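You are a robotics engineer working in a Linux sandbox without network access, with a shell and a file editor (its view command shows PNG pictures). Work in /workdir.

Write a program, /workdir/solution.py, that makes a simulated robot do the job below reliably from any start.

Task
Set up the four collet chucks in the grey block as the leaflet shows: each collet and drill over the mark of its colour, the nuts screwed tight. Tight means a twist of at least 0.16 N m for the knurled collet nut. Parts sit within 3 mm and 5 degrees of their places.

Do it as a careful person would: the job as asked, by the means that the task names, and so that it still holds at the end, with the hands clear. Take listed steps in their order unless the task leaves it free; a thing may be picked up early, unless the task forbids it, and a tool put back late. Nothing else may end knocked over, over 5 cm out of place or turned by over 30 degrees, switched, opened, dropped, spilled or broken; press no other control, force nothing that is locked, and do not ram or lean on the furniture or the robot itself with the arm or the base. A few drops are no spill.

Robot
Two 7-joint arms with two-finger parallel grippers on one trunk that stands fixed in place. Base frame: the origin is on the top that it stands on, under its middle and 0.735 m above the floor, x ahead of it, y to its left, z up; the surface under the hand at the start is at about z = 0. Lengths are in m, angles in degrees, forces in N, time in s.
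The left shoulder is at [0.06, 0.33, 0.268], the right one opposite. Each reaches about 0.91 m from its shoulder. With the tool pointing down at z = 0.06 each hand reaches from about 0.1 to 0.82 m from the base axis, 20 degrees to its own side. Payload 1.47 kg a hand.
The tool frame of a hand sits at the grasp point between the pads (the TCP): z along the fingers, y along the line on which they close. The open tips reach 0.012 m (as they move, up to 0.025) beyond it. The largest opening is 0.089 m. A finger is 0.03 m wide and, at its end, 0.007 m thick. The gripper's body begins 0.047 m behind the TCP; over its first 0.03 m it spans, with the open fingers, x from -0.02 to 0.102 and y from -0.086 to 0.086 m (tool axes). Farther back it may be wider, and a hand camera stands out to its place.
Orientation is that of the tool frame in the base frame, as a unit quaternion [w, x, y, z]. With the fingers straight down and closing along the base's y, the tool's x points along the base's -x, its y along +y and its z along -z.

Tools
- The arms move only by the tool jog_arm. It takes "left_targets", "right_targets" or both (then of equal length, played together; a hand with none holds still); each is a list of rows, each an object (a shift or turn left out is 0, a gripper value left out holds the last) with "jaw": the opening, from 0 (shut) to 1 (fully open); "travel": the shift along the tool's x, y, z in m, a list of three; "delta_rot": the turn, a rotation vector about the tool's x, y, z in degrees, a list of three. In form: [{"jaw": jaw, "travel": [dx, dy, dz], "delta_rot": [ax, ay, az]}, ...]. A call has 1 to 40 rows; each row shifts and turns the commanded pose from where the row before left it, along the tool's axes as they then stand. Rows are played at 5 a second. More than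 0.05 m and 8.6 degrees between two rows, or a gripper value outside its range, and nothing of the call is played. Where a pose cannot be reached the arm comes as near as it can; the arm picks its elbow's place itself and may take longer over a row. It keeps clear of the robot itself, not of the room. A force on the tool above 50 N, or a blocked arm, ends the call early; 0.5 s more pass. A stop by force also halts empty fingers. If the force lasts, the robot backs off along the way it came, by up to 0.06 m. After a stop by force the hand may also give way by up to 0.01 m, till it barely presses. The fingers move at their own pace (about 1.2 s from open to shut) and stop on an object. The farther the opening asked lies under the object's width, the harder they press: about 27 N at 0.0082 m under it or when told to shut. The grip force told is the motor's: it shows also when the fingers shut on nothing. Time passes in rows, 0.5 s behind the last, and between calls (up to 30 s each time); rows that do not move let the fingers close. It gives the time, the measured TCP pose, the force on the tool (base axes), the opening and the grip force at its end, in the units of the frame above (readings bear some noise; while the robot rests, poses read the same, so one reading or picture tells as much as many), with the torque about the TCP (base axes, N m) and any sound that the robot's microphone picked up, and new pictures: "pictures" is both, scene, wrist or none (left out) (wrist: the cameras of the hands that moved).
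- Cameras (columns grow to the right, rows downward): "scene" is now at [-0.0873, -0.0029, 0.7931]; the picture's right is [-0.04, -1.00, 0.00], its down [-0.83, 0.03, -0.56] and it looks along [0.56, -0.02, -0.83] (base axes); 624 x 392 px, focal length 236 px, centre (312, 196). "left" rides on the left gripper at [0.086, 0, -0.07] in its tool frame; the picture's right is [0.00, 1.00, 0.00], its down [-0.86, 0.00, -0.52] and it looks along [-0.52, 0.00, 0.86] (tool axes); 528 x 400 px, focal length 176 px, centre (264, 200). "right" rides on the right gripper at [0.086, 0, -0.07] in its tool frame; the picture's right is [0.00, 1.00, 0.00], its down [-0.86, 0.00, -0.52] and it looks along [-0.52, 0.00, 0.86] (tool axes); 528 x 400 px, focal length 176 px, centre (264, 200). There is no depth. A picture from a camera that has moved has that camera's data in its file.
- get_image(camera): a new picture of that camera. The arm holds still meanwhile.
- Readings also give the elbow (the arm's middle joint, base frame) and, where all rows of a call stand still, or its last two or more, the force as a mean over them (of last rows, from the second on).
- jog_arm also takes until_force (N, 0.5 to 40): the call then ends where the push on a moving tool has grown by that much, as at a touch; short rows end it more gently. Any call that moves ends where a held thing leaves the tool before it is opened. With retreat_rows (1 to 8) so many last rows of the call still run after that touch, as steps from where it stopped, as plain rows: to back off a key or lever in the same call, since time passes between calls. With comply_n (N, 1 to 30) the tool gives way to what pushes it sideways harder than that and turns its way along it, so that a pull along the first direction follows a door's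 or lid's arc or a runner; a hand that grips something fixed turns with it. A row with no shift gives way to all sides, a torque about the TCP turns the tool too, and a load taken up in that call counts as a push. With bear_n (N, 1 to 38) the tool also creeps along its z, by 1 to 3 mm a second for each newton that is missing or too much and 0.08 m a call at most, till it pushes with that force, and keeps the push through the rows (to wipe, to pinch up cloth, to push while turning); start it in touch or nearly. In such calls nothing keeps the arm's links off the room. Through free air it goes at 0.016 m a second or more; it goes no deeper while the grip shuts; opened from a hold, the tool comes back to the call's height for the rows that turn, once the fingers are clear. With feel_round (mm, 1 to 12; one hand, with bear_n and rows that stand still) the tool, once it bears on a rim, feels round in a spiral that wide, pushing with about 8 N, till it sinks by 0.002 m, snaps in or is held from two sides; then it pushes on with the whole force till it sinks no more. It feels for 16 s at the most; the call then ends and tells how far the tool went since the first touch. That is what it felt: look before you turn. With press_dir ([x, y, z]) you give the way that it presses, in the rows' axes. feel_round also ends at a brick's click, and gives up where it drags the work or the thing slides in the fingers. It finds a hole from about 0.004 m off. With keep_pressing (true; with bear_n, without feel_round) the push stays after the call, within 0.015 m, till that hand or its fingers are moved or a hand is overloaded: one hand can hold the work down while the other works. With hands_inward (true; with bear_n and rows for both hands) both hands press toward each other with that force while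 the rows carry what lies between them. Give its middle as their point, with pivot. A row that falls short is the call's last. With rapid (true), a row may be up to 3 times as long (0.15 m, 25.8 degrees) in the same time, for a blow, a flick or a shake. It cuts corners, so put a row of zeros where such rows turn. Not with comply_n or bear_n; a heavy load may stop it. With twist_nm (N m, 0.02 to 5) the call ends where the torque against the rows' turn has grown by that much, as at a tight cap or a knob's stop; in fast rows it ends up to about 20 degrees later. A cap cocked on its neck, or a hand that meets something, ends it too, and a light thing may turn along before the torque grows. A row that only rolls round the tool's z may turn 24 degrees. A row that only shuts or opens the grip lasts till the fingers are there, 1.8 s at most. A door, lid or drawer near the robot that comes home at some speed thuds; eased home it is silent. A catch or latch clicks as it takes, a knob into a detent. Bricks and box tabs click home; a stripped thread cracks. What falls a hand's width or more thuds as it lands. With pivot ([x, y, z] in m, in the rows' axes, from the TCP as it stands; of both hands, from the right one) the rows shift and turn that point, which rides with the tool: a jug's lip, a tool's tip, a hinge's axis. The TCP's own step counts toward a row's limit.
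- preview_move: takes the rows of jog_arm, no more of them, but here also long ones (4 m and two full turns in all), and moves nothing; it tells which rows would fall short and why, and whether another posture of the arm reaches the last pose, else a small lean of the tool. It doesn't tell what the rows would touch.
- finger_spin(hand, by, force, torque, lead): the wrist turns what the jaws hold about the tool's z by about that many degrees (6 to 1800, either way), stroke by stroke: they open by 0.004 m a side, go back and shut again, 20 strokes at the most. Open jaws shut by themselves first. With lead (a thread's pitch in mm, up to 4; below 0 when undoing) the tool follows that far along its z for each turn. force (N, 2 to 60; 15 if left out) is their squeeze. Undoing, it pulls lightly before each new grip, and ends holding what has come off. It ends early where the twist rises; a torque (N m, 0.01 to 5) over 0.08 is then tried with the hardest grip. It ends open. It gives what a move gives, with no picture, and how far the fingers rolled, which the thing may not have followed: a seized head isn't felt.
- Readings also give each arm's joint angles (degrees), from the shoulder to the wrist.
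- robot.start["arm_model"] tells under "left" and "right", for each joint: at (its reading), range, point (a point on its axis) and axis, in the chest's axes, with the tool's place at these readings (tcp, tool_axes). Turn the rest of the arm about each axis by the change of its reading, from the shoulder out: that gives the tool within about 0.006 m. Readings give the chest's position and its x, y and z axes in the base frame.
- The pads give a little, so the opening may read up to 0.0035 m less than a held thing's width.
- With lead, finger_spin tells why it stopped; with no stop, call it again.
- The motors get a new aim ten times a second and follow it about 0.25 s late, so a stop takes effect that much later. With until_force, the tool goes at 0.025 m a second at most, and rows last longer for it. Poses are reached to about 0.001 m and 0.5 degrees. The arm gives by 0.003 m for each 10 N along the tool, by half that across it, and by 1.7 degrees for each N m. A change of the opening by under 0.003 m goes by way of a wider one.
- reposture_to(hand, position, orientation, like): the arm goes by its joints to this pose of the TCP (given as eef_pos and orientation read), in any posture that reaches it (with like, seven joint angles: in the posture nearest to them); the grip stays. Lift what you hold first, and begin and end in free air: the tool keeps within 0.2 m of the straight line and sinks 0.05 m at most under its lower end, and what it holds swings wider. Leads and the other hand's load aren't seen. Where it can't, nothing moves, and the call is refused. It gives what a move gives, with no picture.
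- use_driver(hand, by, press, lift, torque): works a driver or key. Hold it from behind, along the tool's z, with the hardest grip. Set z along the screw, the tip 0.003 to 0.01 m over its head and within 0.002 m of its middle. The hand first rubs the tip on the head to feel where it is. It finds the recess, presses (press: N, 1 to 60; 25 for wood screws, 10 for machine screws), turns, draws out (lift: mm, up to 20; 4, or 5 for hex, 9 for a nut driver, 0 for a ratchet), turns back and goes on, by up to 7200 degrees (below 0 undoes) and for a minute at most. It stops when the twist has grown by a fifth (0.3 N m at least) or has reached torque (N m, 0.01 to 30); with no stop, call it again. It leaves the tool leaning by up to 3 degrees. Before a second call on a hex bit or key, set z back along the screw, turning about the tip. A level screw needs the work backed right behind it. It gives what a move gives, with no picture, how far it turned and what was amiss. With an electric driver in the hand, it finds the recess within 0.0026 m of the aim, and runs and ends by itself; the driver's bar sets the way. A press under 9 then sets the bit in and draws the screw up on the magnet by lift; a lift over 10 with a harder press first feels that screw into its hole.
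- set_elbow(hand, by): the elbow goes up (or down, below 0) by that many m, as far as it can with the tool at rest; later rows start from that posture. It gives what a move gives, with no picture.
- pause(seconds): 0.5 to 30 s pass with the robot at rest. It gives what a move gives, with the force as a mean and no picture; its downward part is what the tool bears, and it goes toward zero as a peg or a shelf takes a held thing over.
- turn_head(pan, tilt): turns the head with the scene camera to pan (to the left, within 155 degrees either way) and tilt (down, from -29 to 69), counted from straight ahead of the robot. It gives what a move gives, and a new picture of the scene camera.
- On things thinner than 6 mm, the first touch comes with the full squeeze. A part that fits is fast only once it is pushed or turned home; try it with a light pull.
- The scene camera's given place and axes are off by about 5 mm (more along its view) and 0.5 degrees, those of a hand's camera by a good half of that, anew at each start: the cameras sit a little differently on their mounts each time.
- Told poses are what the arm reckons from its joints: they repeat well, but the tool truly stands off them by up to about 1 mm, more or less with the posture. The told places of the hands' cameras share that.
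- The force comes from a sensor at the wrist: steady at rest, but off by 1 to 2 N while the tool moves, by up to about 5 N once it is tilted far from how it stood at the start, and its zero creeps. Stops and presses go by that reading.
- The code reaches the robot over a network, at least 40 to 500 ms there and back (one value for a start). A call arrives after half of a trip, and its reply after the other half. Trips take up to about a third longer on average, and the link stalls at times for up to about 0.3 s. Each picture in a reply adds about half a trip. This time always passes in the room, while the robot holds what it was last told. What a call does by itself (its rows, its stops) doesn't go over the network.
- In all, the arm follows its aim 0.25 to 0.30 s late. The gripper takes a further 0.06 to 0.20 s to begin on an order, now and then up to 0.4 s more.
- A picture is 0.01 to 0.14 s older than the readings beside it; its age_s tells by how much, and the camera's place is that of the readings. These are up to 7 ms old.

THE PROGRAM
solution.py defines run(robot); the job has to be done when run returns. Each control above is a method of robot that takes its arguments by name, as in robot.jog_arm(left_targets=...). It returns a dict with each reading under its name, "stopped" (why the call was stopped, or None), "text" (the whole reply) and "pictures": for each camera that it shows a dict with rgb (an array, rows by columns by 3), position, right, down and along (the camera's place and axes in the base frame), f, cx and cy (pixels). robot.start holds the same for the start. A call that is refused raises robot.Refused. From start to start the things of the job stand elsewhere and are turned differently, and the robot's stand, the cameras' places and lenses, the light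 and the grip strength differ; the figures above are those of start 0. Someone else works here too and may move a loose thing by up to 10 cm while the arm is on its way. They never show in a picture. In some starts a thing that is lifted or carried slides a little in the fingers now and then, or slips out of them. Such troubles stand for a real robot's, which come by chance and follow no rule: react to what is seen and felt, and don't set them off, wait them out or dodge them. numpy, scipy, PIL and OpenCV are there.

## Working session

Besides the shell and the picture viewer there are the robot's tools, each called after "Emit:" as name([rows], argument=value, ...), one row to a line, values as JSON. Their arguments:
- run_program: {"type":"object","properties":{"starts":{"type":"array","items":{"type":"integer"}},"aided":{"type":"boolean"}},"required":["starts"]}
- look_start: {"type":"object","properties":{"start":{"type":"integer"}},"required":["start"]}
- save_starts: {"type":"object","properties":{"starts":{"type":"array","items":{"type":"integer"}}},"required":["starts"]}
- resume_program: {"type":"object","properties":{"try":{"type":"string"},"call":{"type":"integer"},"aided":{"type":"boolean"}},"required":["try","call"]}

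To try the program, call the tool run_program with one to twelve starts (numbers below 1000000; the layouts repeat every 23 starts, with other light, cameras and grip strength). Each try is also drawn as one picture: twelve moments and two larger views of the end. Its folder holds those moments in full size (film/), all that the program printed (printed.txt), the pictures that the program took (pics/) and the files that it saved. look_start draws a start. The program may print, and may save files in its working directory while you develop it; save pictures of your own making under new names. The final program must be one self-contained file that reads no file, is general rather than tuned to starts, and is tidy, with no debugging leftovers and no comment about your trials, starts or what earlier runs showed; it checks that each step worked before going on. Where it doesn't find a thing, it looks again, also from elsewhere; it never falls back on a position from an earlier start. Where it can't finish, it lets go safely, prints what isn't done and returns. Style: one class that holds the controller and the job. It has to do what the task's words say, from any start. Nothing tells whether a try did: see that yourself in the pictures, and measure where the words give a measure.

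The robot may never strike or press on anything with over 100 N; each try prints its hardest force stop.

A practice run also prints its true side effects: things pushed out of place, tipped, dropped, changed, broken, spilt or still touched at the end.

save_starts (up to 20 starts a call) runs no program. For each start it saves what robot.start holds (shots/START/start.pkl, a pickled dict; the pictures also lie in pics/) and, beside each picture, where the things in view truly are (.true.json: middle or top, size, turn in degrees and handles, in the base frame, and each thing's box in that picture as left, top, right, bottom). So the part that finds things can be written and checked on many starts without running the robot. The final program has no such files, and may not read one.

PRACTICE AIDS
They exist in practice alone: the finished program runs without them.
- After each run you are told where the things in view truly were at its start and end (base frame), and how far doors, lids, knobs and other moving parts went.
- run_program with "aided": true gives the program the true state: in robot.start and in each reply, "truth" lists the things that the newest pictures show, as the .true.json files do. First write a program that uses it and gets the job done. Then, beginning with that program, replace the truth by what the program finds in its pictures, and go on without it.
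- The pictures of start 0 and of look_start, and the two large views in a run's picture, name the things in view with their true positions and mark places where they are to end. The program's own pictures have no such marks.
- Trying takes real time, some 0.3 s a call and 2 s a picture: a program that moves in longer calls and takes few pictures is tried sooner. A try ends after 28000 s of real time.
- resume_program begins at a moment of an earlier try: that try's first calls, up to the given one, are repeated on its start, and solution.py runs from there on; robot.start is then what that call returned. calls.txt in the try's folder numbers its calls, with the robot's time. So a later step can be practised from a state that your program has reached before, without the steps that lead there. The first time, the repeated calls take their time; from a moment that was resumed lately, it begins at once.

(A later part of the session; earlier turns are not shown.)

```bash
cd /workdir && ls && wc -l src/*.py && cat final.sh build.sh && cat src/00_head.py src/10_motion.py
```

```text
build.sh
dev
final.sh
good_030.py
lay.py
pics
runs
shots
solution.py
src
src_v1
src_v2
src_v3
src_v4
src_v5
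src_v6
start0
  264 src/00_head.py
  270 src/10_motion.py
  241 src/20_vision.py
  384 src/30_find.py
  480 src/40_job.py
 1639 total
#!/bin/bash
cd /workdir
cat src/00_head.py <(echo) src/10_motion.py <(echo) src/20_vision.py src/30_find.py src/40_job.py > /tmp/full.py
python3 - <<'P'
import re
s=open('/tmp/full.py').read()
s=s.replace('    def note(self, *things):\n        pass\n\n','')
s=re.sub(r'^ *self\.note\(.*\n','',s,flags=re.M)
s=s.rstrip('\n')+'\n\n\ndef run(robot):\n    ChuckSetter(robot).run()\n'
open('/workdir/solution.py','w').write(s)
P
python3 -c "import solution"; grep -n "note" solution.py; wc -l solution.py
#!/bin/bash
cd /workdir
cat src/00_head.py <(echo) src/10_motion.py <(echo) src/20_vision.py src/30_find.py src/40_job.py dev/wrap.py ${1:-dev/main.py} > solution.py
python3 -c "import solution"; python3 -m pyflakes solution.py 2>/dev/null
"""Sets up four collet chucks in their block: chucks, collets, drills, then the nuts, screwed tight.

A hand pose is [x, y, z, yaw, lean]: the point between the fingertips, the turn about the vertical
(180 puts the hand camera on the far side) and the lean about the line on which the fingers close.
"""
import collections
import functools
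import itertools

import cv2
import numpy as np
from scipy import ndimage
from scipy.optimize import least_squares
from scipy.spatial.transform import Rotation

SIDE = {"left": 1, "right": -1}
OTHER = {"left": "right", "right": "left"}
UPPER_ARM, FOREARM, WRIST_OFFSET, HAND_LENGTH = 0.2977, 0.3512, 0.076, 0.2715
UPPER_ARM_CRANK, FOREARM_CRANK = np.radians([10.2, 12.7])
EASY_JOINTS = np.array([(-90, 90), (-43, 90), (-1, 1), (46, 179), (-95, 95), (22, 150), (-165, 165)])
FULL_GAP, HALF_PAD = 0.0888, 0.015
TIP = np.array([0.0, 0.0, 0.0245])
CAMERA = np.array([0.086, 0.0, -0.07])
UP = np.array([0.0, 0.0, 1.0])

COLOURS = ("red", "yellow", "green", "blue")
HUE = {"red": 1.0, "yellow": 46.0, "green": 120.0, "blue": 230.0}
CONTRAST = {"red": (1.0, -0.7, -0.3), "yellow": (0.5, 0.5, -1.0), "green": (-0.8, 1.0, -0.2),
            "blue": (-0.8, -0.2, 1.0), "dark": (-0.34, -0.33, -0.33)}
FAINTEST_EDGE = 2.5
SIGHT_LINE = np.geomspace(0.0005, 0.11, 22)

# Measures of the block, in its own frame: y runs along the row of holes.
PITCH = 0.075
RAIL_TOP = 0.0515
MARK_OFFSET, MARK_LENGTH, MARK_WIDTH = 0.02625, 0.044, 0.0065
BLOCK_HALF = (0.037, 0.152)
LANE_OFFSET, LANE_HALF_LENGTH = 0.08, 0.21

# Measures of the parts, from the foot up.
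DRILL_RADIUS = {"red": 0.003, "yellow": 0.004, "green": 0.005, "blue": 0.006}
DRILL_LENGTH = {"red": 0.090, "yellow": 0.096, "green": 0.102, "blue": 0.108}
FLATS, SHANK_WIDTH, NUT_WIDTH = 0.0196, 0.020, 0.0414
# The ways in which a part rests: its axis' angle from the vertical and the height of its foot.
RESTS = {"chuck": [(0, 0.0), (90, 0.0196), (180, 0.086)], "collet": [(0, 0.0), (81, 0.0092), (180, 0.035)],
         "drill": [(90, 0.0045)], "nut": [(0, 0.0), (90, 0.021), (180, 0.023)]}
FALLEN_LEVELS = (0.008, 0.022, 0.038, 0.056, 0.075)
HOLDER_FLOOR, HOLDER_TOP, TALLEST_LOOSE = 0.005, 0.033, 0.12
HOLDER_MARGIN = {"chuck": 0.032, "drill": 0.026}
LEAFLET_HALF_WIDTH, LEAFLET_DEPTH, LEAFLET_HEEL, LEAFLET_TOP = 0.21, 0.148, 0.046, 0.265
WORK_HALF_WIDTH, WORK_DEPTH = 0.47, 0.185

# How standing parts are taken: the opening to come with, the hand's leans, and the fingertips' height over the foot.
OPENING = {"chuck": 0.056, "collet": 0.042, "drill": 0.024, "nut": 0.058}
LEANS = {"chuck": (0, -12), "collet": (0, -15), "drill": (0, -15, -30), "nut": (-27,)}
GRIP_HEIGHT = {"chuck": 0.060, "collet": 0.018, "drill": 0.055, "nut": 0.0095}
LEAST_LEAN, MOST_LEAN = -41, 58

# How the parts are set in, in the leaflet's order: the push, and the height of the foot
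# on the rim, deep enough to let go, and in its seat.
KINDS = ("chuck", "collet", "drill", "nut")
PUSH = {"chuck": 10, "collet": 5, "drill": 5, "nut": 6}
HEADROOM = {"chuck": 0.018, "collet": 0.018, "drill": 0.055, "nut": 0.018}
RIM = {"chuck": 0.044, "collet": 0.092, "drill": 0.1055, "nut": 0.1055}
DEEP = {"chuck": 0.008, "collet": 0.085, "drill": 0.080, "nut": 0.0888}
SEAT = {"chuck": 0.006, "collet": 0.0702, "drill": 0.070, "nut": 0.0865}
PECKS = 0.001 * np.array([(0, 0), (2.2, 0), (-2.2, 0), (0, 2), (0, -2), (2, 2), (-2, 2), (-2, -2), (2, -2), (4.4, 0), (-4.4, 0),
                          (6.5, 0), (-6.5, 0)])
WIGGLES = sorted(range(-10, 11, 2), key=abs)

SCREWING_HEIGHT, SCREWING_LEAN, SCREWING_GAP = 0.089, -40.0, 0.05
THREAD_TURN, TIGHT_SEAT = 1020.0, 0.082
# The twist to aim for, and the least that two strokes in a row must take; the task asks for 0.16 N m.
TIGHT_TWIST, ENOUGH_TWIST = 0.30, 0.22


def about(axis, degrees):
    return cv2.Rodrigues(np.radians(degrees) * np.eye(3)["xyz".index(axis)])[0]


def tool_axes(yaw, lean):
    return about("z", yaw) @ np.diag([-1.0, 1.0, -1.0]) @ about("y", lean)


def wrapped(degrees, period=360.0):
    return (degrees + period / 2) % period - period / 2


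def unit(vectors):
    return vectors / (np.linalg.norm(vectors, axis=-1, keepdims=True) + 1e-12)


def angle_between(first, second, axis):
    return np.arctan2(np.cross(first, second) @ axis, first @ second)


def past_corner(first, second):
    """The distance from a square corner, given those from its two faces."""
    return np.where((first > 0) & (second > 0), np.sqrt(first ** 2 + second ** 2), np.maximum(first, second))


def raised(pose, by):
    return np.add(pose, [0, 0, by, 0, 0])


def at_height(pose, z):
    return np.array([pose[0], pose[1], z, pose[3], pose[4]])


@functools.cache
def pieces(kind, colour):
    """A part as convex pieces: how each stands out in a picture, its (height, radius) profile and its corners.

    The first piece is the one to spot the part by; a profile of one entry is the mouth of a hole.
    """
    if kind == "chuck":
        shape = [("dark", [(0.040, 0.0245), (0.056, 0.0245)]), ("any", [(0.0714, 0.0158), (0.085, 0.0158), (0.086, 0.0148)]),
                 ("dark", [(0.086, 0.0127)]), ("any", [(0.056, 0.0148), (0.0714, 0.0148)]), ("any", [(0.0, 0.01), (0.040, 0.01)])]
    elif kind == "collet":
        shape = [(colour, [(0.0234, 0.0126), (0.0297, 0.0126), (0.035, 0.0096)]), ("any", [(0.0, 0.0095), (0.022, 0.0113)]),
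                 ("not " + colour, [(0.035, DRILL_RADIUS[colour] + 0.001)]), ("any", [(0.0, 0.0094)])]
    elif kind == "drill":
        radius, length = DRILL_RADIUS[colour] - 0.0002, DRILL_LENGTH[colour] - 0.0005
        shape = [("band of " + colour, [(0.038, radius), (0.048, radius)]),
                 ("any", [(0.0, radius), (length - 0.6 * radius, radius), (length, 0.0)])]
    else:
        shape = [("dark", [(0.0, 0.0197), (0.001, 0.0206), (0.0175, 0.0206), (0.023, 0.0177)]),
                 ("dark", [(0.023, 0.0106)]), ("dark", [(0.0, 0.0165)])]
    angles = np.linspace(0, 2 * np.pi, 60, endpoint=False)
    flats = FLATS if kind == "chuck" else 1.0
    return [(channel, np.array(profile),
             np.concatenate([np.column_stack([r * np.cos(angles), np.clip(r * np.sin(angles), -flats, flats), z + 0 * angles])
                             for z, r in profile]))
            for channel, profile in shape]


def shape_of(part):
    return pieces(part["kind"], part["colour"])


def new_part(kind, colour, foot, axes):
    return {"kind": kind, "colour": colour if kind in ("collet", "drill") else None, "foot": np.asarray(foot, float),
            "axes": axes, "identity": object(), "station": None, "failed grasps": []}


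def width_of(part):
    return {"chuck": 0.031, "collet": 0.0255, "nut": NUT_WIDTH}.get(part["kind"]) or 2 * DRILL_RADIUS[part["colour"]]


def corners_of(part):
    return part["foot"] + np.concatenate([corners[::5] for _, _, corners in shape_of(part)]) @ part["axes"].T


def turned(part, rotation, pivot):
    return dict(part, foot=pivot + rotation @ (part["foot"] - pivot), axes=rotation @ part["axes"])


def heading_of(vector):
    return np.degrees(np.arctan2(vector[1], vector[0]))


def along_part(part, height):
    return part["foot"] + height * part["axes"][:, 2]


def eye_height(kind, colour):
    return pieces(kind, colour)[0][1][[0, -1], 0].mean()


def eye_catcher(part):
    """The middle of the piece that a part is spotted by."""
    return along_part(part, eye_height(part["kind"], part["colour"]))


def reversed_part(part):
    return turned(part, part["axes"] @ about("x", 180) @ part["axes"].T, eye_catcher(part))


def prisms_of(part):
    """Upright prisms (centre, yaw, half sizes, radius of rounding, top) that enclose a part."""
    axis, prisms = part["axes"][:, 2], []
    level, steep = np.hypot(*axis[:2]), abs(axis[2])
    for profile in (profile for _, profile, _ in shape_of(part) if len(profile) > 1):
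        (first, last), radius = profile[[0, -1], 0], profile[:, 1].max()
        half = (last - first) / int((last - first) * level / 0.02 + 1) / 2
        for height in np.arange(first + half, last, 2 * half):
            centre = along_part(part, height)
            prisms.append((centre[:2], heading_of(axis), (half * level, radius * (1 - steep)), radius * steep,
                           centre[2] + half * steep + radius * level))
    return prisms


def tilt_of(part):
    return np.degrees(np.arccos(np.clip(part["axes"][2, 2], -1, 1)))


def on_end(part):
    return abs(tilt_of(part) - 90) > 80


def upright(part):
    return tilt_of(part) < 10


def settled(part):
    """A part as it comes to rest on the table."""
    tilt, height = min(RESTS[part["kind"]], key=lambda rest: abs(rest[0] - tilt_of(part)))
    hinge = unit(np.cross(UP, part["axes"][:, 2]))
    part = turned(part, cv2.Rodrigues(np.radians(tilt - tilt_of(part)) * hinge)[0], eye_catcher(part))
    return dict(part, foot=np.append(part["foot"][:2], height))


def slant_of(axis):
    """The lean at which the hand holds a part upright, given the part's axis in the tool's frame."""
    return np.degrees(np.arctan2(axis[0], -axis[2]))


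def resting_leans(kind, slant):
    """The leans at which a part that is held at a slant can be put on the table, standing if possible."""
    leans = [(wrapped(slant + sense * tilt), 40 if tilt % 180 and kind != "nut" else 0)
             for tilt, _ in RESTS[kind] for sense in (1, -1)]
    return [np.clip(lean, LEAST_LEAN, MOST_LEAN) for lean, fall in leans if LEAST_LEAN - fall < lean < MOST_LEAN + fall]


def detours(kind, slant):
    """How often a part that is held at a slant must be put down before it can be set in."""
    if LEAST_LEAN < slant < LEANS[kind][0] + 5:
        return 0
    return min((1 + (abs(wrapped(lean - slant)) > 170) for lean in resting_leans(kind, slant)), default=np.inf)


def grip_heights(kind, slant):
    """How far from its foot the fingertips may meet the axis of a fallen part; a chuck's flange is to be kept clear of."""
    across, along = abs(np.sin(np.radians(slant))), np.cos(np.radians(slant))
    if kind == "chuck":
        heights = [face + sense * (HALF_PAD * across if sense * along > 0 else (HALF_PAD + 0.022 * abs(along)) / (across + 0.001))
                   for face, sense in ((0.059, 1), (0.038, -1))]
        return [height for height in heights if 0.008 < height < 0.08]
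    if kind == "drill":
        return [0.046] + [0.025, 0.07] * bool(across > 0.9)
    middle = GRIP_HEIGHT[kind] + (0.003 if kind == "collet" else 0.001) * across
    return [middle] + [eye_height(kind, "red") + shift for shift in (0, -0.011, 0.011) if across > 0.9]


class ChuckSetter:
    """The controller of both arms and the job."""

    def __init__(self, robot):
        self.robot = robot
        self.mishaps = (RuntimeError, ValueError, robot.Refused)
        self.state = robot.start
        self.aim = {hand: self.measured(hand) for hand in SIDE}
        self.pose = {hand: self.measured_pose(hand) for hand in SIDE}
        self.mount = {hand: np.zeros(6) for hand in SIDE}
        self.held = {hand: None for hand in SIDE}
        self.block = None
        self.order = COLOURS
        self.parts = []
        self.fixtures = {}
        self.leaflet = None
        self.last_seen = np.array([0.45, 0.0])
        self.attempts = collections.Counter()
        self.tight = set()

    # ------------------------------------------------------------------ arms

    def measured(self, hand):
        """The TCP's position and the tool's axes as the arm tells them."""
        w, x, y, z = self.state[hand + "_orientation"]
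        return np.array(self.state[hand + "_eef_pos"]), Rotation.from_quat([x, y, z, w]).as_matrix()

    def measured_pose(self, hand):
        """The hand pose, its yaw counted as far round as the wrist is wound."""
        position, axes = self.measured(hand)
        tip = position + axes @ TIP
        yaw = np.degrees(np.arctan2(-axes[0, 1], axes[1, 1]))
        wound = self.easy_yaw(hand, tip) + SIDE[hand] * self.state[hand + "_joint angles"][6]
        return np.array([*tip, wound + wrapped(yaw - wound), np.degrees(np.arctan2(axes[2, 0], -axes[2, 2]))])

    def gap(self, hand):
        return self.state[hand + "_finger_gap"]

    def force(self, hand):
        return np.array(self.state[hand + "_contact_force"])

    def shoulder(self, hand):
        return np.array([0.06, 0.33 * SIDE[hand], 0.268])

    def easy_yaw(self, hand, place):
        """The yaw at which the last wrist joint stands in the middle of its range."""
        dx, dy = np.asarray(place)[:2] - self.shoulder(hand)[:2]
        return 180.0 + np.degrees(np.arctan2(dy, dx))

    def posture(self, hand, pose):
        """The joint angles that give a pose with the elbow straight above the line to the wrist."""
        ahead, _, along = tool_axes(*pose[3:]).T
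        reach = pose[:3] - HAND_LENGTH * along - self.shoulder(hand)
        forearm = reach * [1, 1, 0]
        for _ in range(6):
            offset = unit(forearm - (forearm @ along) * along)
            wrist = reach - WRIST_OFFSET * offset
            stretch, heading = np.linalg.norm(wrist), np.arctan2(wrist[1], wrist[0])
            spread = (UPPER_ARM ** 2 + stretch ** 2 - FOREARM ** 2) / (2 * UPPER_ARM * stretch)
            rise = np.arcsin(wrist[2] / stretch) + np.arccos(np.clip(spread, -1, 1))
            slope = np.arctan2(wrist[2] - UPPER_ARM * np.sin(rise), np.hypot(*wrist[:2]) - UPPER_ARM * np.cos(rise)) - FOREARM_CRANK
            forearm = np.array([np.cos(heading) * np.cos(slope), np.sin(heading) * np.cos(slope), np.sin(slope)])
        pitch, side = np.pi / 2 - UPPER_ARM_CRANK - rise, SIDE[hand]
        roll = angle_between(np.cross(UP, forearm), np.cross(forearm, along), forearm)
        return np.degrees([-side * heading, pitch, 0.0, np.pi / 2 - pitch - slope, -side * roll, np.arccos(forearm @ along),
                           -side * angle_between(offset, ahead, along)])

    def arm_room(self, hand, joints):
        """How far the upper arm, which is wider than it is thick, stays from the leaflet's top edge."""
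        if self.leaflet is None:
            return np.inf
        edge = self.leaflet[0] - self.shoulder(hand) + np.outer(np.linspace(-1, 1, 21) * LEAFLET_HALF_WIDTH, self.leaflet[1][:, 1])
        under, aside, _ = (edge @ about("z", -SIDE[hand] * joints[0]) @ about("y", joints[1])).T
        return np.hypot(under, np.maximum(np.abs(aside) - 0.035, 0)).min() - 0.053

    def reaches(self, hand, pose, margin=0.006):
        """Whether the arm takes a pose with ease, clear of the leaflet and with its elbow not behind the robot."""
        joints = self.posture(hand, pose)
        return (all(EASY_JOINTS[:, 0] < joints) and all(joints < EASY_JOINTS[:, 1])
                and self.arm_room(hand, joints) > margin and abs(pose[3] - self.easy_yaw(hand, pose)) < 145)

    def straighten(self, hand, pose=None):
        """Goes by the joints to a pose in free air, with the elbow straight up."""
        pose = self.pose[hand] if pose is None else np.asarray(pose, float)
        axes = tool_axes(*pose[3:])
        self.state = self.robot.reposture_to(hand=hand, position=(pose[:3] - axes @ TIP).tolist(),
                                             orientation=np.roll(Rotation.from_matrix(axes).as_quat(), 1).tolist(),
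                                             like=self.posture(hand, pose).round(1).tolist())
        self.pose[hand], self.aim[hand] = pose, (pose[:3] - axes @ TIP, axes)
        if self.state["stopped"]:
            self.pose[hand], self.aim[hand] = self.measured_pose(hand), self.measured(hand)
            raise RuntimeError(self.state["stopped"])

    def jog(self, hand, rows, **options):
        """Plays rows; returns why they were stopped, if they were."""
        for first in range(0, len(rows), 40):
            self.state = self.robot.jog_arm(**{hand + "_targets": rows[first:first + 40]}, **options)
            if self.state["stopped"]:
                break
        return self.state["stopped"]

    def rows_through(self, hand, poses, step, turn):
        """Rows that lead through the poses, the hand poses on the way, and the aim that they leave."""
        position, axes = self.aim[hand]
        rows, track = [], [self.pose[hand]]
        for goal in poses:
            start, change = track[-1], np.asarray(goal, float) - track[-1]
            swing = np.hypot(*change[3:])
            count = int(np.ceil(max(np.linalg.norm(change[:3]) / step, swing / turn, 1) - 1e-6))
            for pose in start + change * np.linspace(0, 1, count + 1)[1:, None]:
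                goal_axes = tool_axes(*pose[3:])
                while True:
                    shift = axes.T @ (pose[:3] - goal_axes @ TIP - position)
                    rotation = Rotation.from_matrix(axes.T @ goal_axes).as_rotvec(degrees=True)
                    pieces = int(max(np.linalg.norm(shift) / 0.049, np.linalg.norm(rotation) / 8.45)) + 1
                    # The robot rounds the rows, so the aim is carried on from the rounded values.
                    shift, rotation = np.round(shift / pieces, 4), np.round(rotation / pieces, 1)
                    rows.append({"travel": shift.tolist(), "delta_rot": rotation.tolist()})
                    position, axes = position + axes @ shift, axes @ Rotation.from_rotvec(rotation, degrees=True).as_matrix()
                    if pieces == 1:
                        break
                track.append(pose)
        return rows, np.array(track), (position, axes)

    def move(self, hand, *poses, step=0.04, turn=8.0, gap=None, **options):
        """Moves through the poses in straight lines; returns whether a stop that was asked for ended it."""
        rows, track, aim = self.rows_through(hand, poses, step, turn)
        if gap is not None:
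            rows[0]["jaw"] = min(1.0, gap / FULL_GAP)
        stopped = self.jog(hand, rows, **options)
        reached, pose = self.measured_pose(hand), track[-1]
        if stopped:
            fine = ndimage.zoom(track, (20, 1), order=1)
            pose = fine[np.argmin(np.linalg.norm((fine - reached) * [1, 1, 1, 0.002, 0.002], axis=1))]
            aim = pose[:3] - tool_axes(*pose[3:]) @ TIP, tool_axes(*pose[3:])
        short = np.linalg.norm(reached[:3] - pose[:3]) > 0.006 or np.abs(reached[3:] - pose[3:]).max() > 4
        if short or "the measured one" in (stopped or ""):
            pose, aim = reached, self.measured(hand)
        self.pose[hand], self.aim[hand] = pose, aim
        if stopped and (not options or "blocked" in stopped or "left the tool" in stopped):
            raise RuntimeError(stopped)
        if short and not options:
            raise RuntimeError("the %s hand fell short of its aim" % hand)
        return bool(stopped)

    def set_gap(self, hand, gap):
        """Opens or shuts the fingers and returns the opening that they came to."""
        self.jog(hand, [{"jaw": min(1.0, gap / FULL_GAP)}])
        return self.gap(hand)

    def lower(self, hand, z, force, step=0.003):
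        """Lowers the fingertips to a height or to a touch, and returns the height reached."""
        self.move(hand, at_height(self.pose[hand], z), step=step, until_force=force)
        return self.measured_pose(hand)[2]

    # ------------------------------------------------------------------ room for the hands

    @staticmethod
    def finger_boxes(gap):
        """Boxes (low and high corner, tool frame) that enclose both fingers with their links."""
        pad = gap / 2
        tip = np.interp(gap, [0.026, 0.042, 0.06, FULL_GAP], [0.0253, 0.024, 0.0212, 0.012])
        knuckle = np.interp(gap, [0.0, 0.02, 0.05, FULL_GAP], [0.054, 0.063, 0.076, 0.086])
        boxes = [[(-0.015, pad, tip - 0.037), (0.015, pad + 0.007, tip)],
                 [(-0.008, pad + 0.007, tip - 0.045), (0.008, pad + 0.014, tip - 0.008)],
                 [(-0.0135, min(pad, 0.028), -0.05), (0.0135, pad + 0.019, tip - 0.037)]]
        for share in (0.25, 0.5, 0.75, 1.0):
            y = pad + 0.019 + share * (knuckle - pad - 0.019)
            boxes.append([(-0.006, y - 0.009, -0.07), (0.006, y, tip - 0.038 - 0.029 * share)])
        boxes = np.array(boxes)
        return np.concatenate([boxes, boxes * [1, -1, 1]])

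    def hand_points(self, gap):
        """Points on the edges, undersides and backs of the fingers, the gripper's body, the camera and the wrist."""
        body = [[(-0.021, -0.053, -0.06), (0.028, 0.053, -0.047)], [(-0.03, -0.053, -0.15), (0.036, 0.053, -0.068)],
                [(-0.057, -0.018, -0.12), (-0.03, 0.018, -0.08)], [(0.07, -0.022, -0.1), (0.104, 0.022, -0.064)],
                [(-0.045, -0.04, -0.29), (0.045, 0.04, -0.155)]]
        points = []
        for low, high in [*self.finger_boxes(gap), *np.array(body)]:
            wide = np.abs(high - low)[1] > 0.03
            lines = [np.linspace(a, b, int(abs(b - a) / (0.008 if wide else 0.004)) + 2) for a, b in zip(low, high)]
            grid = np.stack(np.meshgrid(*lines, indexing="ij"), -1)
            points += [grid[:, :, -1], grid[[0, 0, -1, -1], [0, -1, 0, -1]], grid[:int(wide), :, ::2]]
        return np.concatenate([p.reshape(-1, 3) for p in points]) - TIP

    def distances(self, points, spare=()):
        """How far each point is from everything known that stands on the table."""
        least = np.ones(len(points))
        if self.leaflet is not None:
            ahead, aside, above = ((points - self.leaflet[0]) @ self.leaflet[1]).T
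            before = (ahead * LEAFLET_TOP + above * LEAFLET_DEPTH) / np.hypot(LEAFLET_TOP, LEAFLET_DEPTH)
            least = np.max([before, np.abs(aside) - LEAFLET_HALF_WIDTH, above], axis=0)
        low, high = points[:, :2].min(axis=0) - 0.07, points[:, :2].max(axis=0) + 0.07
        spared = [part["identity"] for part in (*spare, *self.held.values()) if part]
        near = [prism for part in self.parts if part["identity"] not in spared for prism in prisms_of(part)
                if all(low < prism[0]) and all(prism[0] < high)]
        for centre, yaw, half, radius, top in [*self.fixtures.values(), *near]:
            x, y = (np.abs((points[:, :2] - centre) @ about("z", yaw)[:2, :2]) - half).T
            least = np.minimum(least, past_corner(past_corner(x, y) - radius, points[:, 2] - top))
        return least

    def clearance(self, points, spare=()):
        return self.distances(points, spare).min()

    def room(self, pose, points, spare=()):
        return self.clearance(pose[:3] + points @ tool_axes(*pose[3:]).T, spare)

    def best_pose(self, hand, poses, gap, spare=(), enough=0.008, least=0.0015):
        """Of the poses, in their order, the first with enough room, else the one with the most."""
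        points = self.hand_points(gap)
        best, most = None, least
        for pose in poses:
            pose = np.asarray(pose, float)
            if self.reaches(hand, pose) and self.reaches(hand, at_height(pose, max(pose[2], 0.18))):
                room = self.room(pose, points, spare)
                if room >= enough:
                    return pose
                if room > most:
                    best, most = pose, room
        return best

    def way_across(self, hand, start, goal, gap=None, by_joints=False):
        """Four poses from above a start to above a goal, just high enough for the hand and its load to pass.

        A lean that raises the camera is given up and taken up on the spot.
        """
        points = self.hand_points(max(self.gap(hand), gap or 0))[::3]
        if self.held[hand]:
            load = self.held[hand]["grip"]
            slid = corners_of(load) - (HEADROOM[load["kind"]] - min(HEADROOM.values())) * load["axes"][:, 2]
            points = np.concatenate([points, corners_of(load), slid])
        stages = [start, np.append(start[:4], min(start[4], 0)), np.append(goal[:4], min(goal[4], 0)), goal]
        legs = [np.linspace(a, b, int(np.linalg.norm((b - a) / [0.012, 0.012, 1, 10, 10])) + 2)
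                for a, b in zip(stages, stages[1:])]
        if by_joints:
            ends = (legs[1][[0, -1], :2] - self.shoulder(hand)[:2]) @ [1, 1j]
            arc = np.linspace(*np.abs(ends), len(legs[1])) * np.exp(1j * np.linspace(*np.angle(ends), len(legs[1])))
            legs[1][:, :2] = self.shoulder(hand)[:2] + np.column_stack([arc.real, arc.imag])
        swept = np.concatenate([at_height(pose, 0)[:3] + points @ tool_axes(*pose[3:]).T
                                for leg in legs for pose in leg])
        height = max(start[2], goal[2])
        while self.clearance(swept + height * UP) < (0.025 if by_joints else 0.014) and height < 0.33:
            height += 0.006
        return [at_height(pose, height) for pose in stages]

    def travel(self, hand, goal, gap=None, via=()):
        """Goes up, across and down to a pose; a load may be taken by way of other poses."""
        start, goal, part = self.pose[hand], np.asarray(goal, float), self.held[hand]
        far, route, step = np.linalg.norm((goal - start)[:2]) > 0.05, [start], 0.025 if part else 0.04
        for pose in via:
            route += self.way_across(hand, route[-1], pose)
        up, leaving, arriving, over = self.way_across(hand, route[-1], goal, gap, by_joints=far and not part)
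        if part or not far:
            route = [pose for before, pose in zip(route, route[1:]) if any(pose != before)]
            self.move(hand, *route, up, leaving, arriving, step=step)
        elif np.abs(leaving - start).max() > 0.001:
            self.move(hand, up, leaving)
        if far and (not part or abs(self.state[hand + "_joint angles"][2]) > 15):
            self.straighten(hand, arriving)
        if goal[4] > 0:
            self.move(hand, over)
        if gap and abs(gap - self.gap(hand)) > 0.003:
            self.set_gap(hand, gap)
        if over[2] > max(goal[2], TALLEST_LOOSE) + 0.001:
            self.move(hand, at_height(goal, max(goal[2], TALLEST_LOOSE)), step=step)
        if self.pose[hand][2] > goal[2] + 0.001 and self.lower(hand, goal[2], 6, step=0.005) > goal[2] + 0.004:
            raise RuntimeError("the %s hand met something on its way down" % hand)

    def park(self, hand):
        """Takes a hand to its own side, out of the way of the other."""
        middle = 0.0 if self.block is None else self.block[1]
        y = max(middle + 0.36, 0.33) if hand == "left" else min(middle - 0.36, -0.31)
        goal = np.array([0.46, y, 0.23, 180.0, 0.0])
        if np.abs(goal - self.pose[hand]).max() > 0.02:
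            self.travel(hand, goal, gap=None if self.held[hand] else 0.03)

    def park_both(self):
        for hand in SIDE:
            self.park(hand)

    def use(self, hand):
        self.park(OTHER[hand])

    def unwind(self):
        """Brings both arms to their own sides, and turns the wrists back from the ends of their range."""
        for hand in SIDE:
            wound = self.pose[hand][3] - self.easy_yaw(hand, self.pose[hand])
            self.straighten(hand, [0.46, 0.31 * SIDE[hand], 0.25, 180 + np.clip(wound, -150, 150), 0])
            self.move(hand, [0.46, 0.31 * SIDE[hand], 0.23, 180, 0])
```

```bash
cd /workdir && cat src/20_vision.py
```

```text
    # ------------------------------------------------------------------ pictures

    def look(self, hand):
        """A new picture of a hand camera."""
        return self.view_of(hand, self.robot.get_image(camera=hand)["pictures"][hand])

    def view_of(self, hand, picture):
        """A picture with its colours balanced on the gripper's white body, and what the gripper hides."""
        rgb = np.asarray(picture["rgb"], np.float32)
        rows, columns = rgb.shape[:2]
        white = np.median(rgb[-35:, columns // 3:2 * columns // 3].reshape(-1, 3), axis=0)
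        view = {"hand": hand, "rgb": rgb * (white.mean() / white), "tool": self.measured(hand),
                "position": np.array(picture["position"], float),
                "axes": np.array([picture["right"], picture["down"], picture["along"]], float).T,
                "f": picture["f"], "centre": np.array([picture["cx"], picture["cy"]]) - 0.5}
        position, axes = view["tool"]
        hidden = np.zeros((rows, columns), np.uint8)
        for box in self.finger_boxes(self.gap(hand)):
            corners = np.array(list(itertools.product(*box.T)))
            self.fill(hidden, self.project(view, position + corners @ axes.T))
        hidden = cv2.dilate(hidden, np.ones((5, 5), np.uint8))
        if self.held[hand] and self.held[hand]["kind"] == "drill":
            hidden[:] = 0
        hidden[int(self.project(view, position + axes @ [0.027, 0, -0.047])[1]) - 2:] = 1
        hidden[:3] = hidden[:, :3] = hidden[:, -3:] = 1
        view["free"] = 1.0 - hidden.astype(np.float32)
        return view

    @staticmethod
    def fill(mask, pixels):
        cv2.fillConvexPoly(mask, cv2.convexHull(np.clip(pixels, -3000, 3000).round().astype(np.int32)), 1)

    def camera(self, view, mount=None):
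        """The camera's true place and axes, given how it sits on its mount."""
        mount = self.mount[view["hand"]] if mount is None else mount
        return view["position"] + view["axes"] @ mount[:3], view["axes"] @ cv2.Rodrigues(mount[3:])[0]

    def project(self, view, points, mount=None):
        origin, axes = self.camera(view, mount)
        local = (points - origin) @ axes
        return view["centre"] + view["f"] * local[..., :2] / np.maximum(local[..., 2:], 0.005)

    def on_level(self, view, pixels, z):
        """Where the rays through the pixels meet a level plane."""
        origin, axes = self.camera(view)
        flat = (np.asarray(pixels, float) - view["centre"]) / view["f"]
        rays = flat @ axes[:, :2].T + axes[:, 2]
        return origin + rays * (z - origin[2]) / np.minimum(rays[..., 2:], -1e-3)

    @staticmethod
    def sample(image, pixels):
        return ndimage.map_coordinates(image, [pixels[..., 1], pixels[..., 0]], order=1)

    def plan_view(self, view, image, xs, ys, z):
        """An image of the view laid on a level plane, with x along its rows and y along its columns."""
        x, y = np.meshgrid(xs, ys, indexing="ij")
        pixels = self.project(view, np.stack([x, y, np.full_like(x, z)], -1)).astype(np.float32)
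        return cv2.remap(image.astype(np.float32), pixels[..., 0], pixels[..., 1], cv2.INTER_LINEAR)

    @staticmethod
    def channel(view, name):
        if name not in view:
            view[name] = view["rgb"] @ np.float32(CONTRAST[name.split()[-1]]) * (-1 if name.startswith("not") else 1)
        return view[name]

    def painted(self, view, colour):
        """Which pixels show one of the four marking colours."""
        if "hsv" not in view:
            view["hsv"] = cv2.split(cv2.cvtColor(view["rgb"] / 255, cv2.COLOR_RGB2HSV))
        hue, saturation, value = view["hsv"]
        spread, least = {"red": (14, 0.42), "yellow": (10, 0.55), "green": (45, 0.3), "blue": (24, 0.36)}[colour]
        return (np.abs(wrapped(hue - HUE[colour])) < spread) & (saturation > least) & (value > 0.14) & (view["free"] > 0)

    def outline(self, view, shape, origin, axes, mount=None):
        """Points (in the thing's frame) along the outlines of its pieces, with their normals in the picture and channels."""
        eye = (self.camera(view)[0] - origin) @ axes
        at, normals, channels = [], [], []
        for channel, profile, corners in shape:
            if len(profile) == 1 and (eye[2] - profile[0, 0]) * (1 if profile[0, 0] else -1) < 0.2 * np.linalg.norm(eye):
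                continue
            pixels = self.project(view, origin + corners @ axes.T, mount)
            loop = cv2.convexHull(pixels.astype(np.float32), returnPoints=False)[:, 0]
            if channel.startswith("band"):
                near = (round(heading_of(eye) / 6) + np.arange(-14, 15)) % 60
                loop = np.append(near[::-1], near + 60)
            loop = np.append(loop, loop[0])
            sides = np.diff(pixels[loop], axis=0)
            way = np.append(0, np.cumsum(np.linalg.norm(sides, axis=1)))
            stops = np.linspace(0, way[-1], int(np.clip(way[-1] / 2, 12, 120)) + 1)[1:] - 0.01
            points = np.column_stack([np.interp(stops, way, line) for line in corners[loop].T])
            rays = points[:, None] + unit(eye - points)[:, None] * SIGHT_LINE[:, None]
            seen = np.ones(len(points), bool)
            for _, other, extent in shape:
                if len(other) > 1 and other is not profile:
                    radius = np.interp(rays[..., 2], *other.T, left=0, right=0) - 0.0002
                    seen &= ~((np.hypot(rays[..., 0], rays[..., 1]) < radius) & (np.abs(rays[..., 1]) < extent[:, 1].max())).any(axis=1)
            at.append(points[seen])
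            normals.append(unit(sides[np.searchsorted(way, stops[seen]) - 1, ::-1] * [1, -1]))
            channels += [channel] * seen.sum()
        return np.concatenate(at), np.concatenate(normals), np.array(channels)

    def in_sight(self, view, points, spare, mount=None):
        """Which points are in the picture, with neither the gripper nor another known thing before them."""
        seen = self.sample(view["free"], self.project(view, points, mount)) > 0.99
        if spare is not None and seen.any():
            rays = points[seen, None] + unit(self.camera(view)[0] - points[seen])[:, None] * SIGHT_LINE[:, None]
            seen[seen] = (self.distances(rays.reshape(-1, 3), spare).reshape(rays.shape[:2]) > -0.0005).all(axis=1)
        return seen

    def find_edges(self, view, pixels, normals, channels, reach):
        """Searches along the normals for edges; returns how far off they lie and how strong they are."""
        offsets = np.arange(-reach - 1.5, reach + 1.51, 0.25)
        probes = pixels[:, None] + normals[:, None] * offsets[:, None]
        falls = np.zeros(probes.shape[:2])
        for name in set(channels):
            chosen = channels == name
            images = np.moveaxis(view["rgb"], 2, 0) if name == "any" else [self.channel(view, name)]
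            profiles = np.array([self.sample(image, probes[chosen]) for image in images])
            fall = -4 * ndimage.gaussian_filter1d(profiles, 2.4, order=1, mode="nearest")
            falls[chosen] = np.sqrt((fall ** 2).mean(axis=0)) if name == "any" else fall[0]
        before, middle, after = falls[:, 5:-7], falls[:, 6:-6], falls[:, 7:-5]
        offsets = offsets[6:-6]
        peaks = np.where((middle >= before) & (middle > after) & (middle > 0), middle, 0)
        peaks *= self.sample(view["free"], probes[:, 6:-6]) > 0.99
        best = np.arange(len(pixels)), np.argmax(np.sqrt(peaks) * np.exp(-0.5 * (offsets / reach) ** 2), axis=1)
        bend = np.minimum(before[best] - 2 * middle[best] + after[best], -1e-6)
        return offsets[best[1]] + 0.25 * np.clip(0.5 * (before[best] - after[best]) / bend, -1, 1), peaks[best]

    def fit(self, views, shape, model, slack, reaches=(5, 3, 2), spare=None, start=None):
        """Fits the outlines of a shape to the edges in the views.

        model(values) gives the shape's origin and axes and the camera's mount; the values are expected within
        slack of zero. The result is the values, the share of the outline in sight that lies on edges, and the
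        number of its points that do.
        """
        slack = np.asarray(slack, float)
        values = np.zeros(len(slack)) if start is None else np.asarray(start, float)
        for reach in reaches:
            origin, axes, mount = model(values)
            matches, sought = [], 0
            for view in views:
                at, normals, channels = self.outline(view, shape, origin, axes, mount)
                seen = self.in_sight(view, origin + at @ axes.T, spare, mount)
                pixels, normals = self.project(view, origin + at[seen] @ axes.T, mount), normals[seen]
                offsets, strength = self.find_edges(view, pixels, normals, channels[seen], reach)
                good = strength > FAINTEST_EDGE
                matches.append((view, at[seen][good], (pixels + normals * offsets[:, None])[good], normals[good]))
                sought += seen.sum()

            def misfit(trial):
                origin, axes, mount = model(trial * slack)
                errors = [((self.project(view, origin + at @ axes.T, mount) - pixels) * normals).sum(axis=1)
                          for view, at, pixels, normals in matches]
                return np.concatenate(errors)

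            def softened(trial):
                errors = misfit(trial) / (0.2 * reach)
                return np.append(trial, 0.2 * reach * np.sign(errors) * np.sqrt(np.log1p(errors ** 2)))

            values = slack * least_squares(softened, values / slack, method="lm", max_nfev=60, xtol=1e-3, ftol=1e-3).x
        count = int((np.abs(misfit(values / slack)) < 0.8).sum())
        return values, count / max(sought, 1), count

    # ------------------------------------------------------------------ the block

    def station(self, colour, block=None):
        """Where the hole with the mark of a colour is."""
        x, y, yaw = self.block if block is None else block
        return np.array([x, y]) + about("z", yaw)[:2, 1] * PITCH * (self.order.index(colour) - 1.5)

    def marks(self):
        """The eight colour marks on the rails, as the pieces of a shape."""
        corners = np.array([(x * MARK_WIDTH / 2, y * MARK_LENGTH / 2, RAIL_TOP) for x in (-1, 1) for y in (-1, 1)])
        return [(colour, (), corners + [rail * MARK_OFFSET, (index - 1.5) * PITCH, 0])
                for index, colour in enumerate(self.order) for rail in (-1, 1)]

    def block_model(self, values):
        x, y, yaw = self.block + values[:3]
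        return np.array([x, y, 0.0]), about("z", yaw), values[3:] if len(values) > 3 else None

    def spot_block(self, view):
        """Searches a view for two rows of four colour marks; returns the block's pose and its colours."""
        cell, margin = 0.002, 72
        xs, ys = np.arange(0.08, 0.76, cell), np.arange(-0.48, 0.48, cell)
        maps = np.array([cv2.GaussianBlur(self.plan_view(view, self.painted(view, colour), xs, ys, RAIL_TOP), (0, 0), 1.2)
                         for colour in COLOURS])
        rows, columns = len(xs) - 2 * margin, len(ys) - 2 * margin
        best, found = 0.25, None
        for yaw in np.arange(-90, 90, 2.0):
            axes = about("z", yaw)[:2, :2]
            votes = np.zeros((4, 4, rows, columns), np.float32)
            for index, rail, t in itertools.product(range(4), (-1, 1), (-0.4, 0, 0.4)):
                spot = axes @ [rail * MARK_OFFSET, (index - 1.5) * PITCH + t * MARK_LENGTH]
                i, j = np.round(spot / cell).astype(int) + margin
                votes[index] += maps[:, i:i + rows, j:j + columns] / 6
            score = np.sqrt(votes.max(axis=1)).mean(axis=0) ** 2
            i, j = np.unravel_index(score.argmax(), score.shape)
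            order = tuple(COLOURS[k] for k in votes[:, :, i, j].argmax(axis=1))
            if score[i, j] > best and len(set(order)) == 4 and votes[:, :, i, j].max(axis=1).min() > 0.1:
                best, found = score[i, j], (np.array([xs[i + margin], ys[j + margin], yaw]), order)
        return found

    def find_block(self):
        for x, y, z in ((0.40, 0.03, 0.23), (0.46, 0.14, 0.27), (0.40, -0.07, 0.27)):
            self.move("left", [x, y, z, 180, 0], gap=FULL_GAP)
            view = self.look("left")
            found = self.spot_block(view)
            if found:
                self.order = found[1]
                self.set_block(found[0])
                return
        raise RuntimeError("the block was not found")

    def set_block(self, block):
        self.block = np.array(block)
        self.fixtures["block"] = (self.block[:2], self.block[2], BLOCK_HALF, 0, RAIL_TOP)
        self.fixtures["lugs"] = (self.block[:2], self.block[2], (0.013, BLOCK_HALF[1] + 0.02), 0, 0.012)

    def calibrate(self, hand):
        """Finds how a camera sits on its mount, and the block's exact pose, from views all round the marks."""
        views = []
        for along, z, yaw in ((0.05, 0.15, 175), (0.0, 0.10, 105), (-0.06, 0.09, 150), (0.06, 0.09, 210), (0.0, 0.10, 255)):
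            x, y = self.block[:2] + about("z", self.block[2])[:2, 1] * along
            self.travel(hand, [x, y, z + 0.03, yaw, 0], gap=FULL_GAP)
            views.append(self.look(hand))
        values, share, count = self.fit(views, self.marks(), self.block_model, [0.05, 0.05, 20] + [0.01] * 3 + [0.02] * 3,
                                        reaches=(12, 8, 5, 3, 2, 2))
        if share < 0.5:
            raise RuntimeError("the %s camera could not be calibrated on the block's marks" % hand)
        self.set_block(self.block + values[:3])
        self.mount[hand] = values[3:]
        self.note("calibrated", hand, self.block[:2] * 1000, self.block[2], values[3:6] * 1000, np.degrees(values[6:]), share, count)

    def station_in(self, view, colour):
        """A hole's place as this view shows it, which takes out the arm's own error in this posture."""
        change, share, count = self.fit([view], self.marks(), self.block_model, [0.002, 0.002, 0.3], reaches=(3, 2))
        return self.station(colour, self.block + change if count > 30 else None)

    def note(self, *things):
        pass
```

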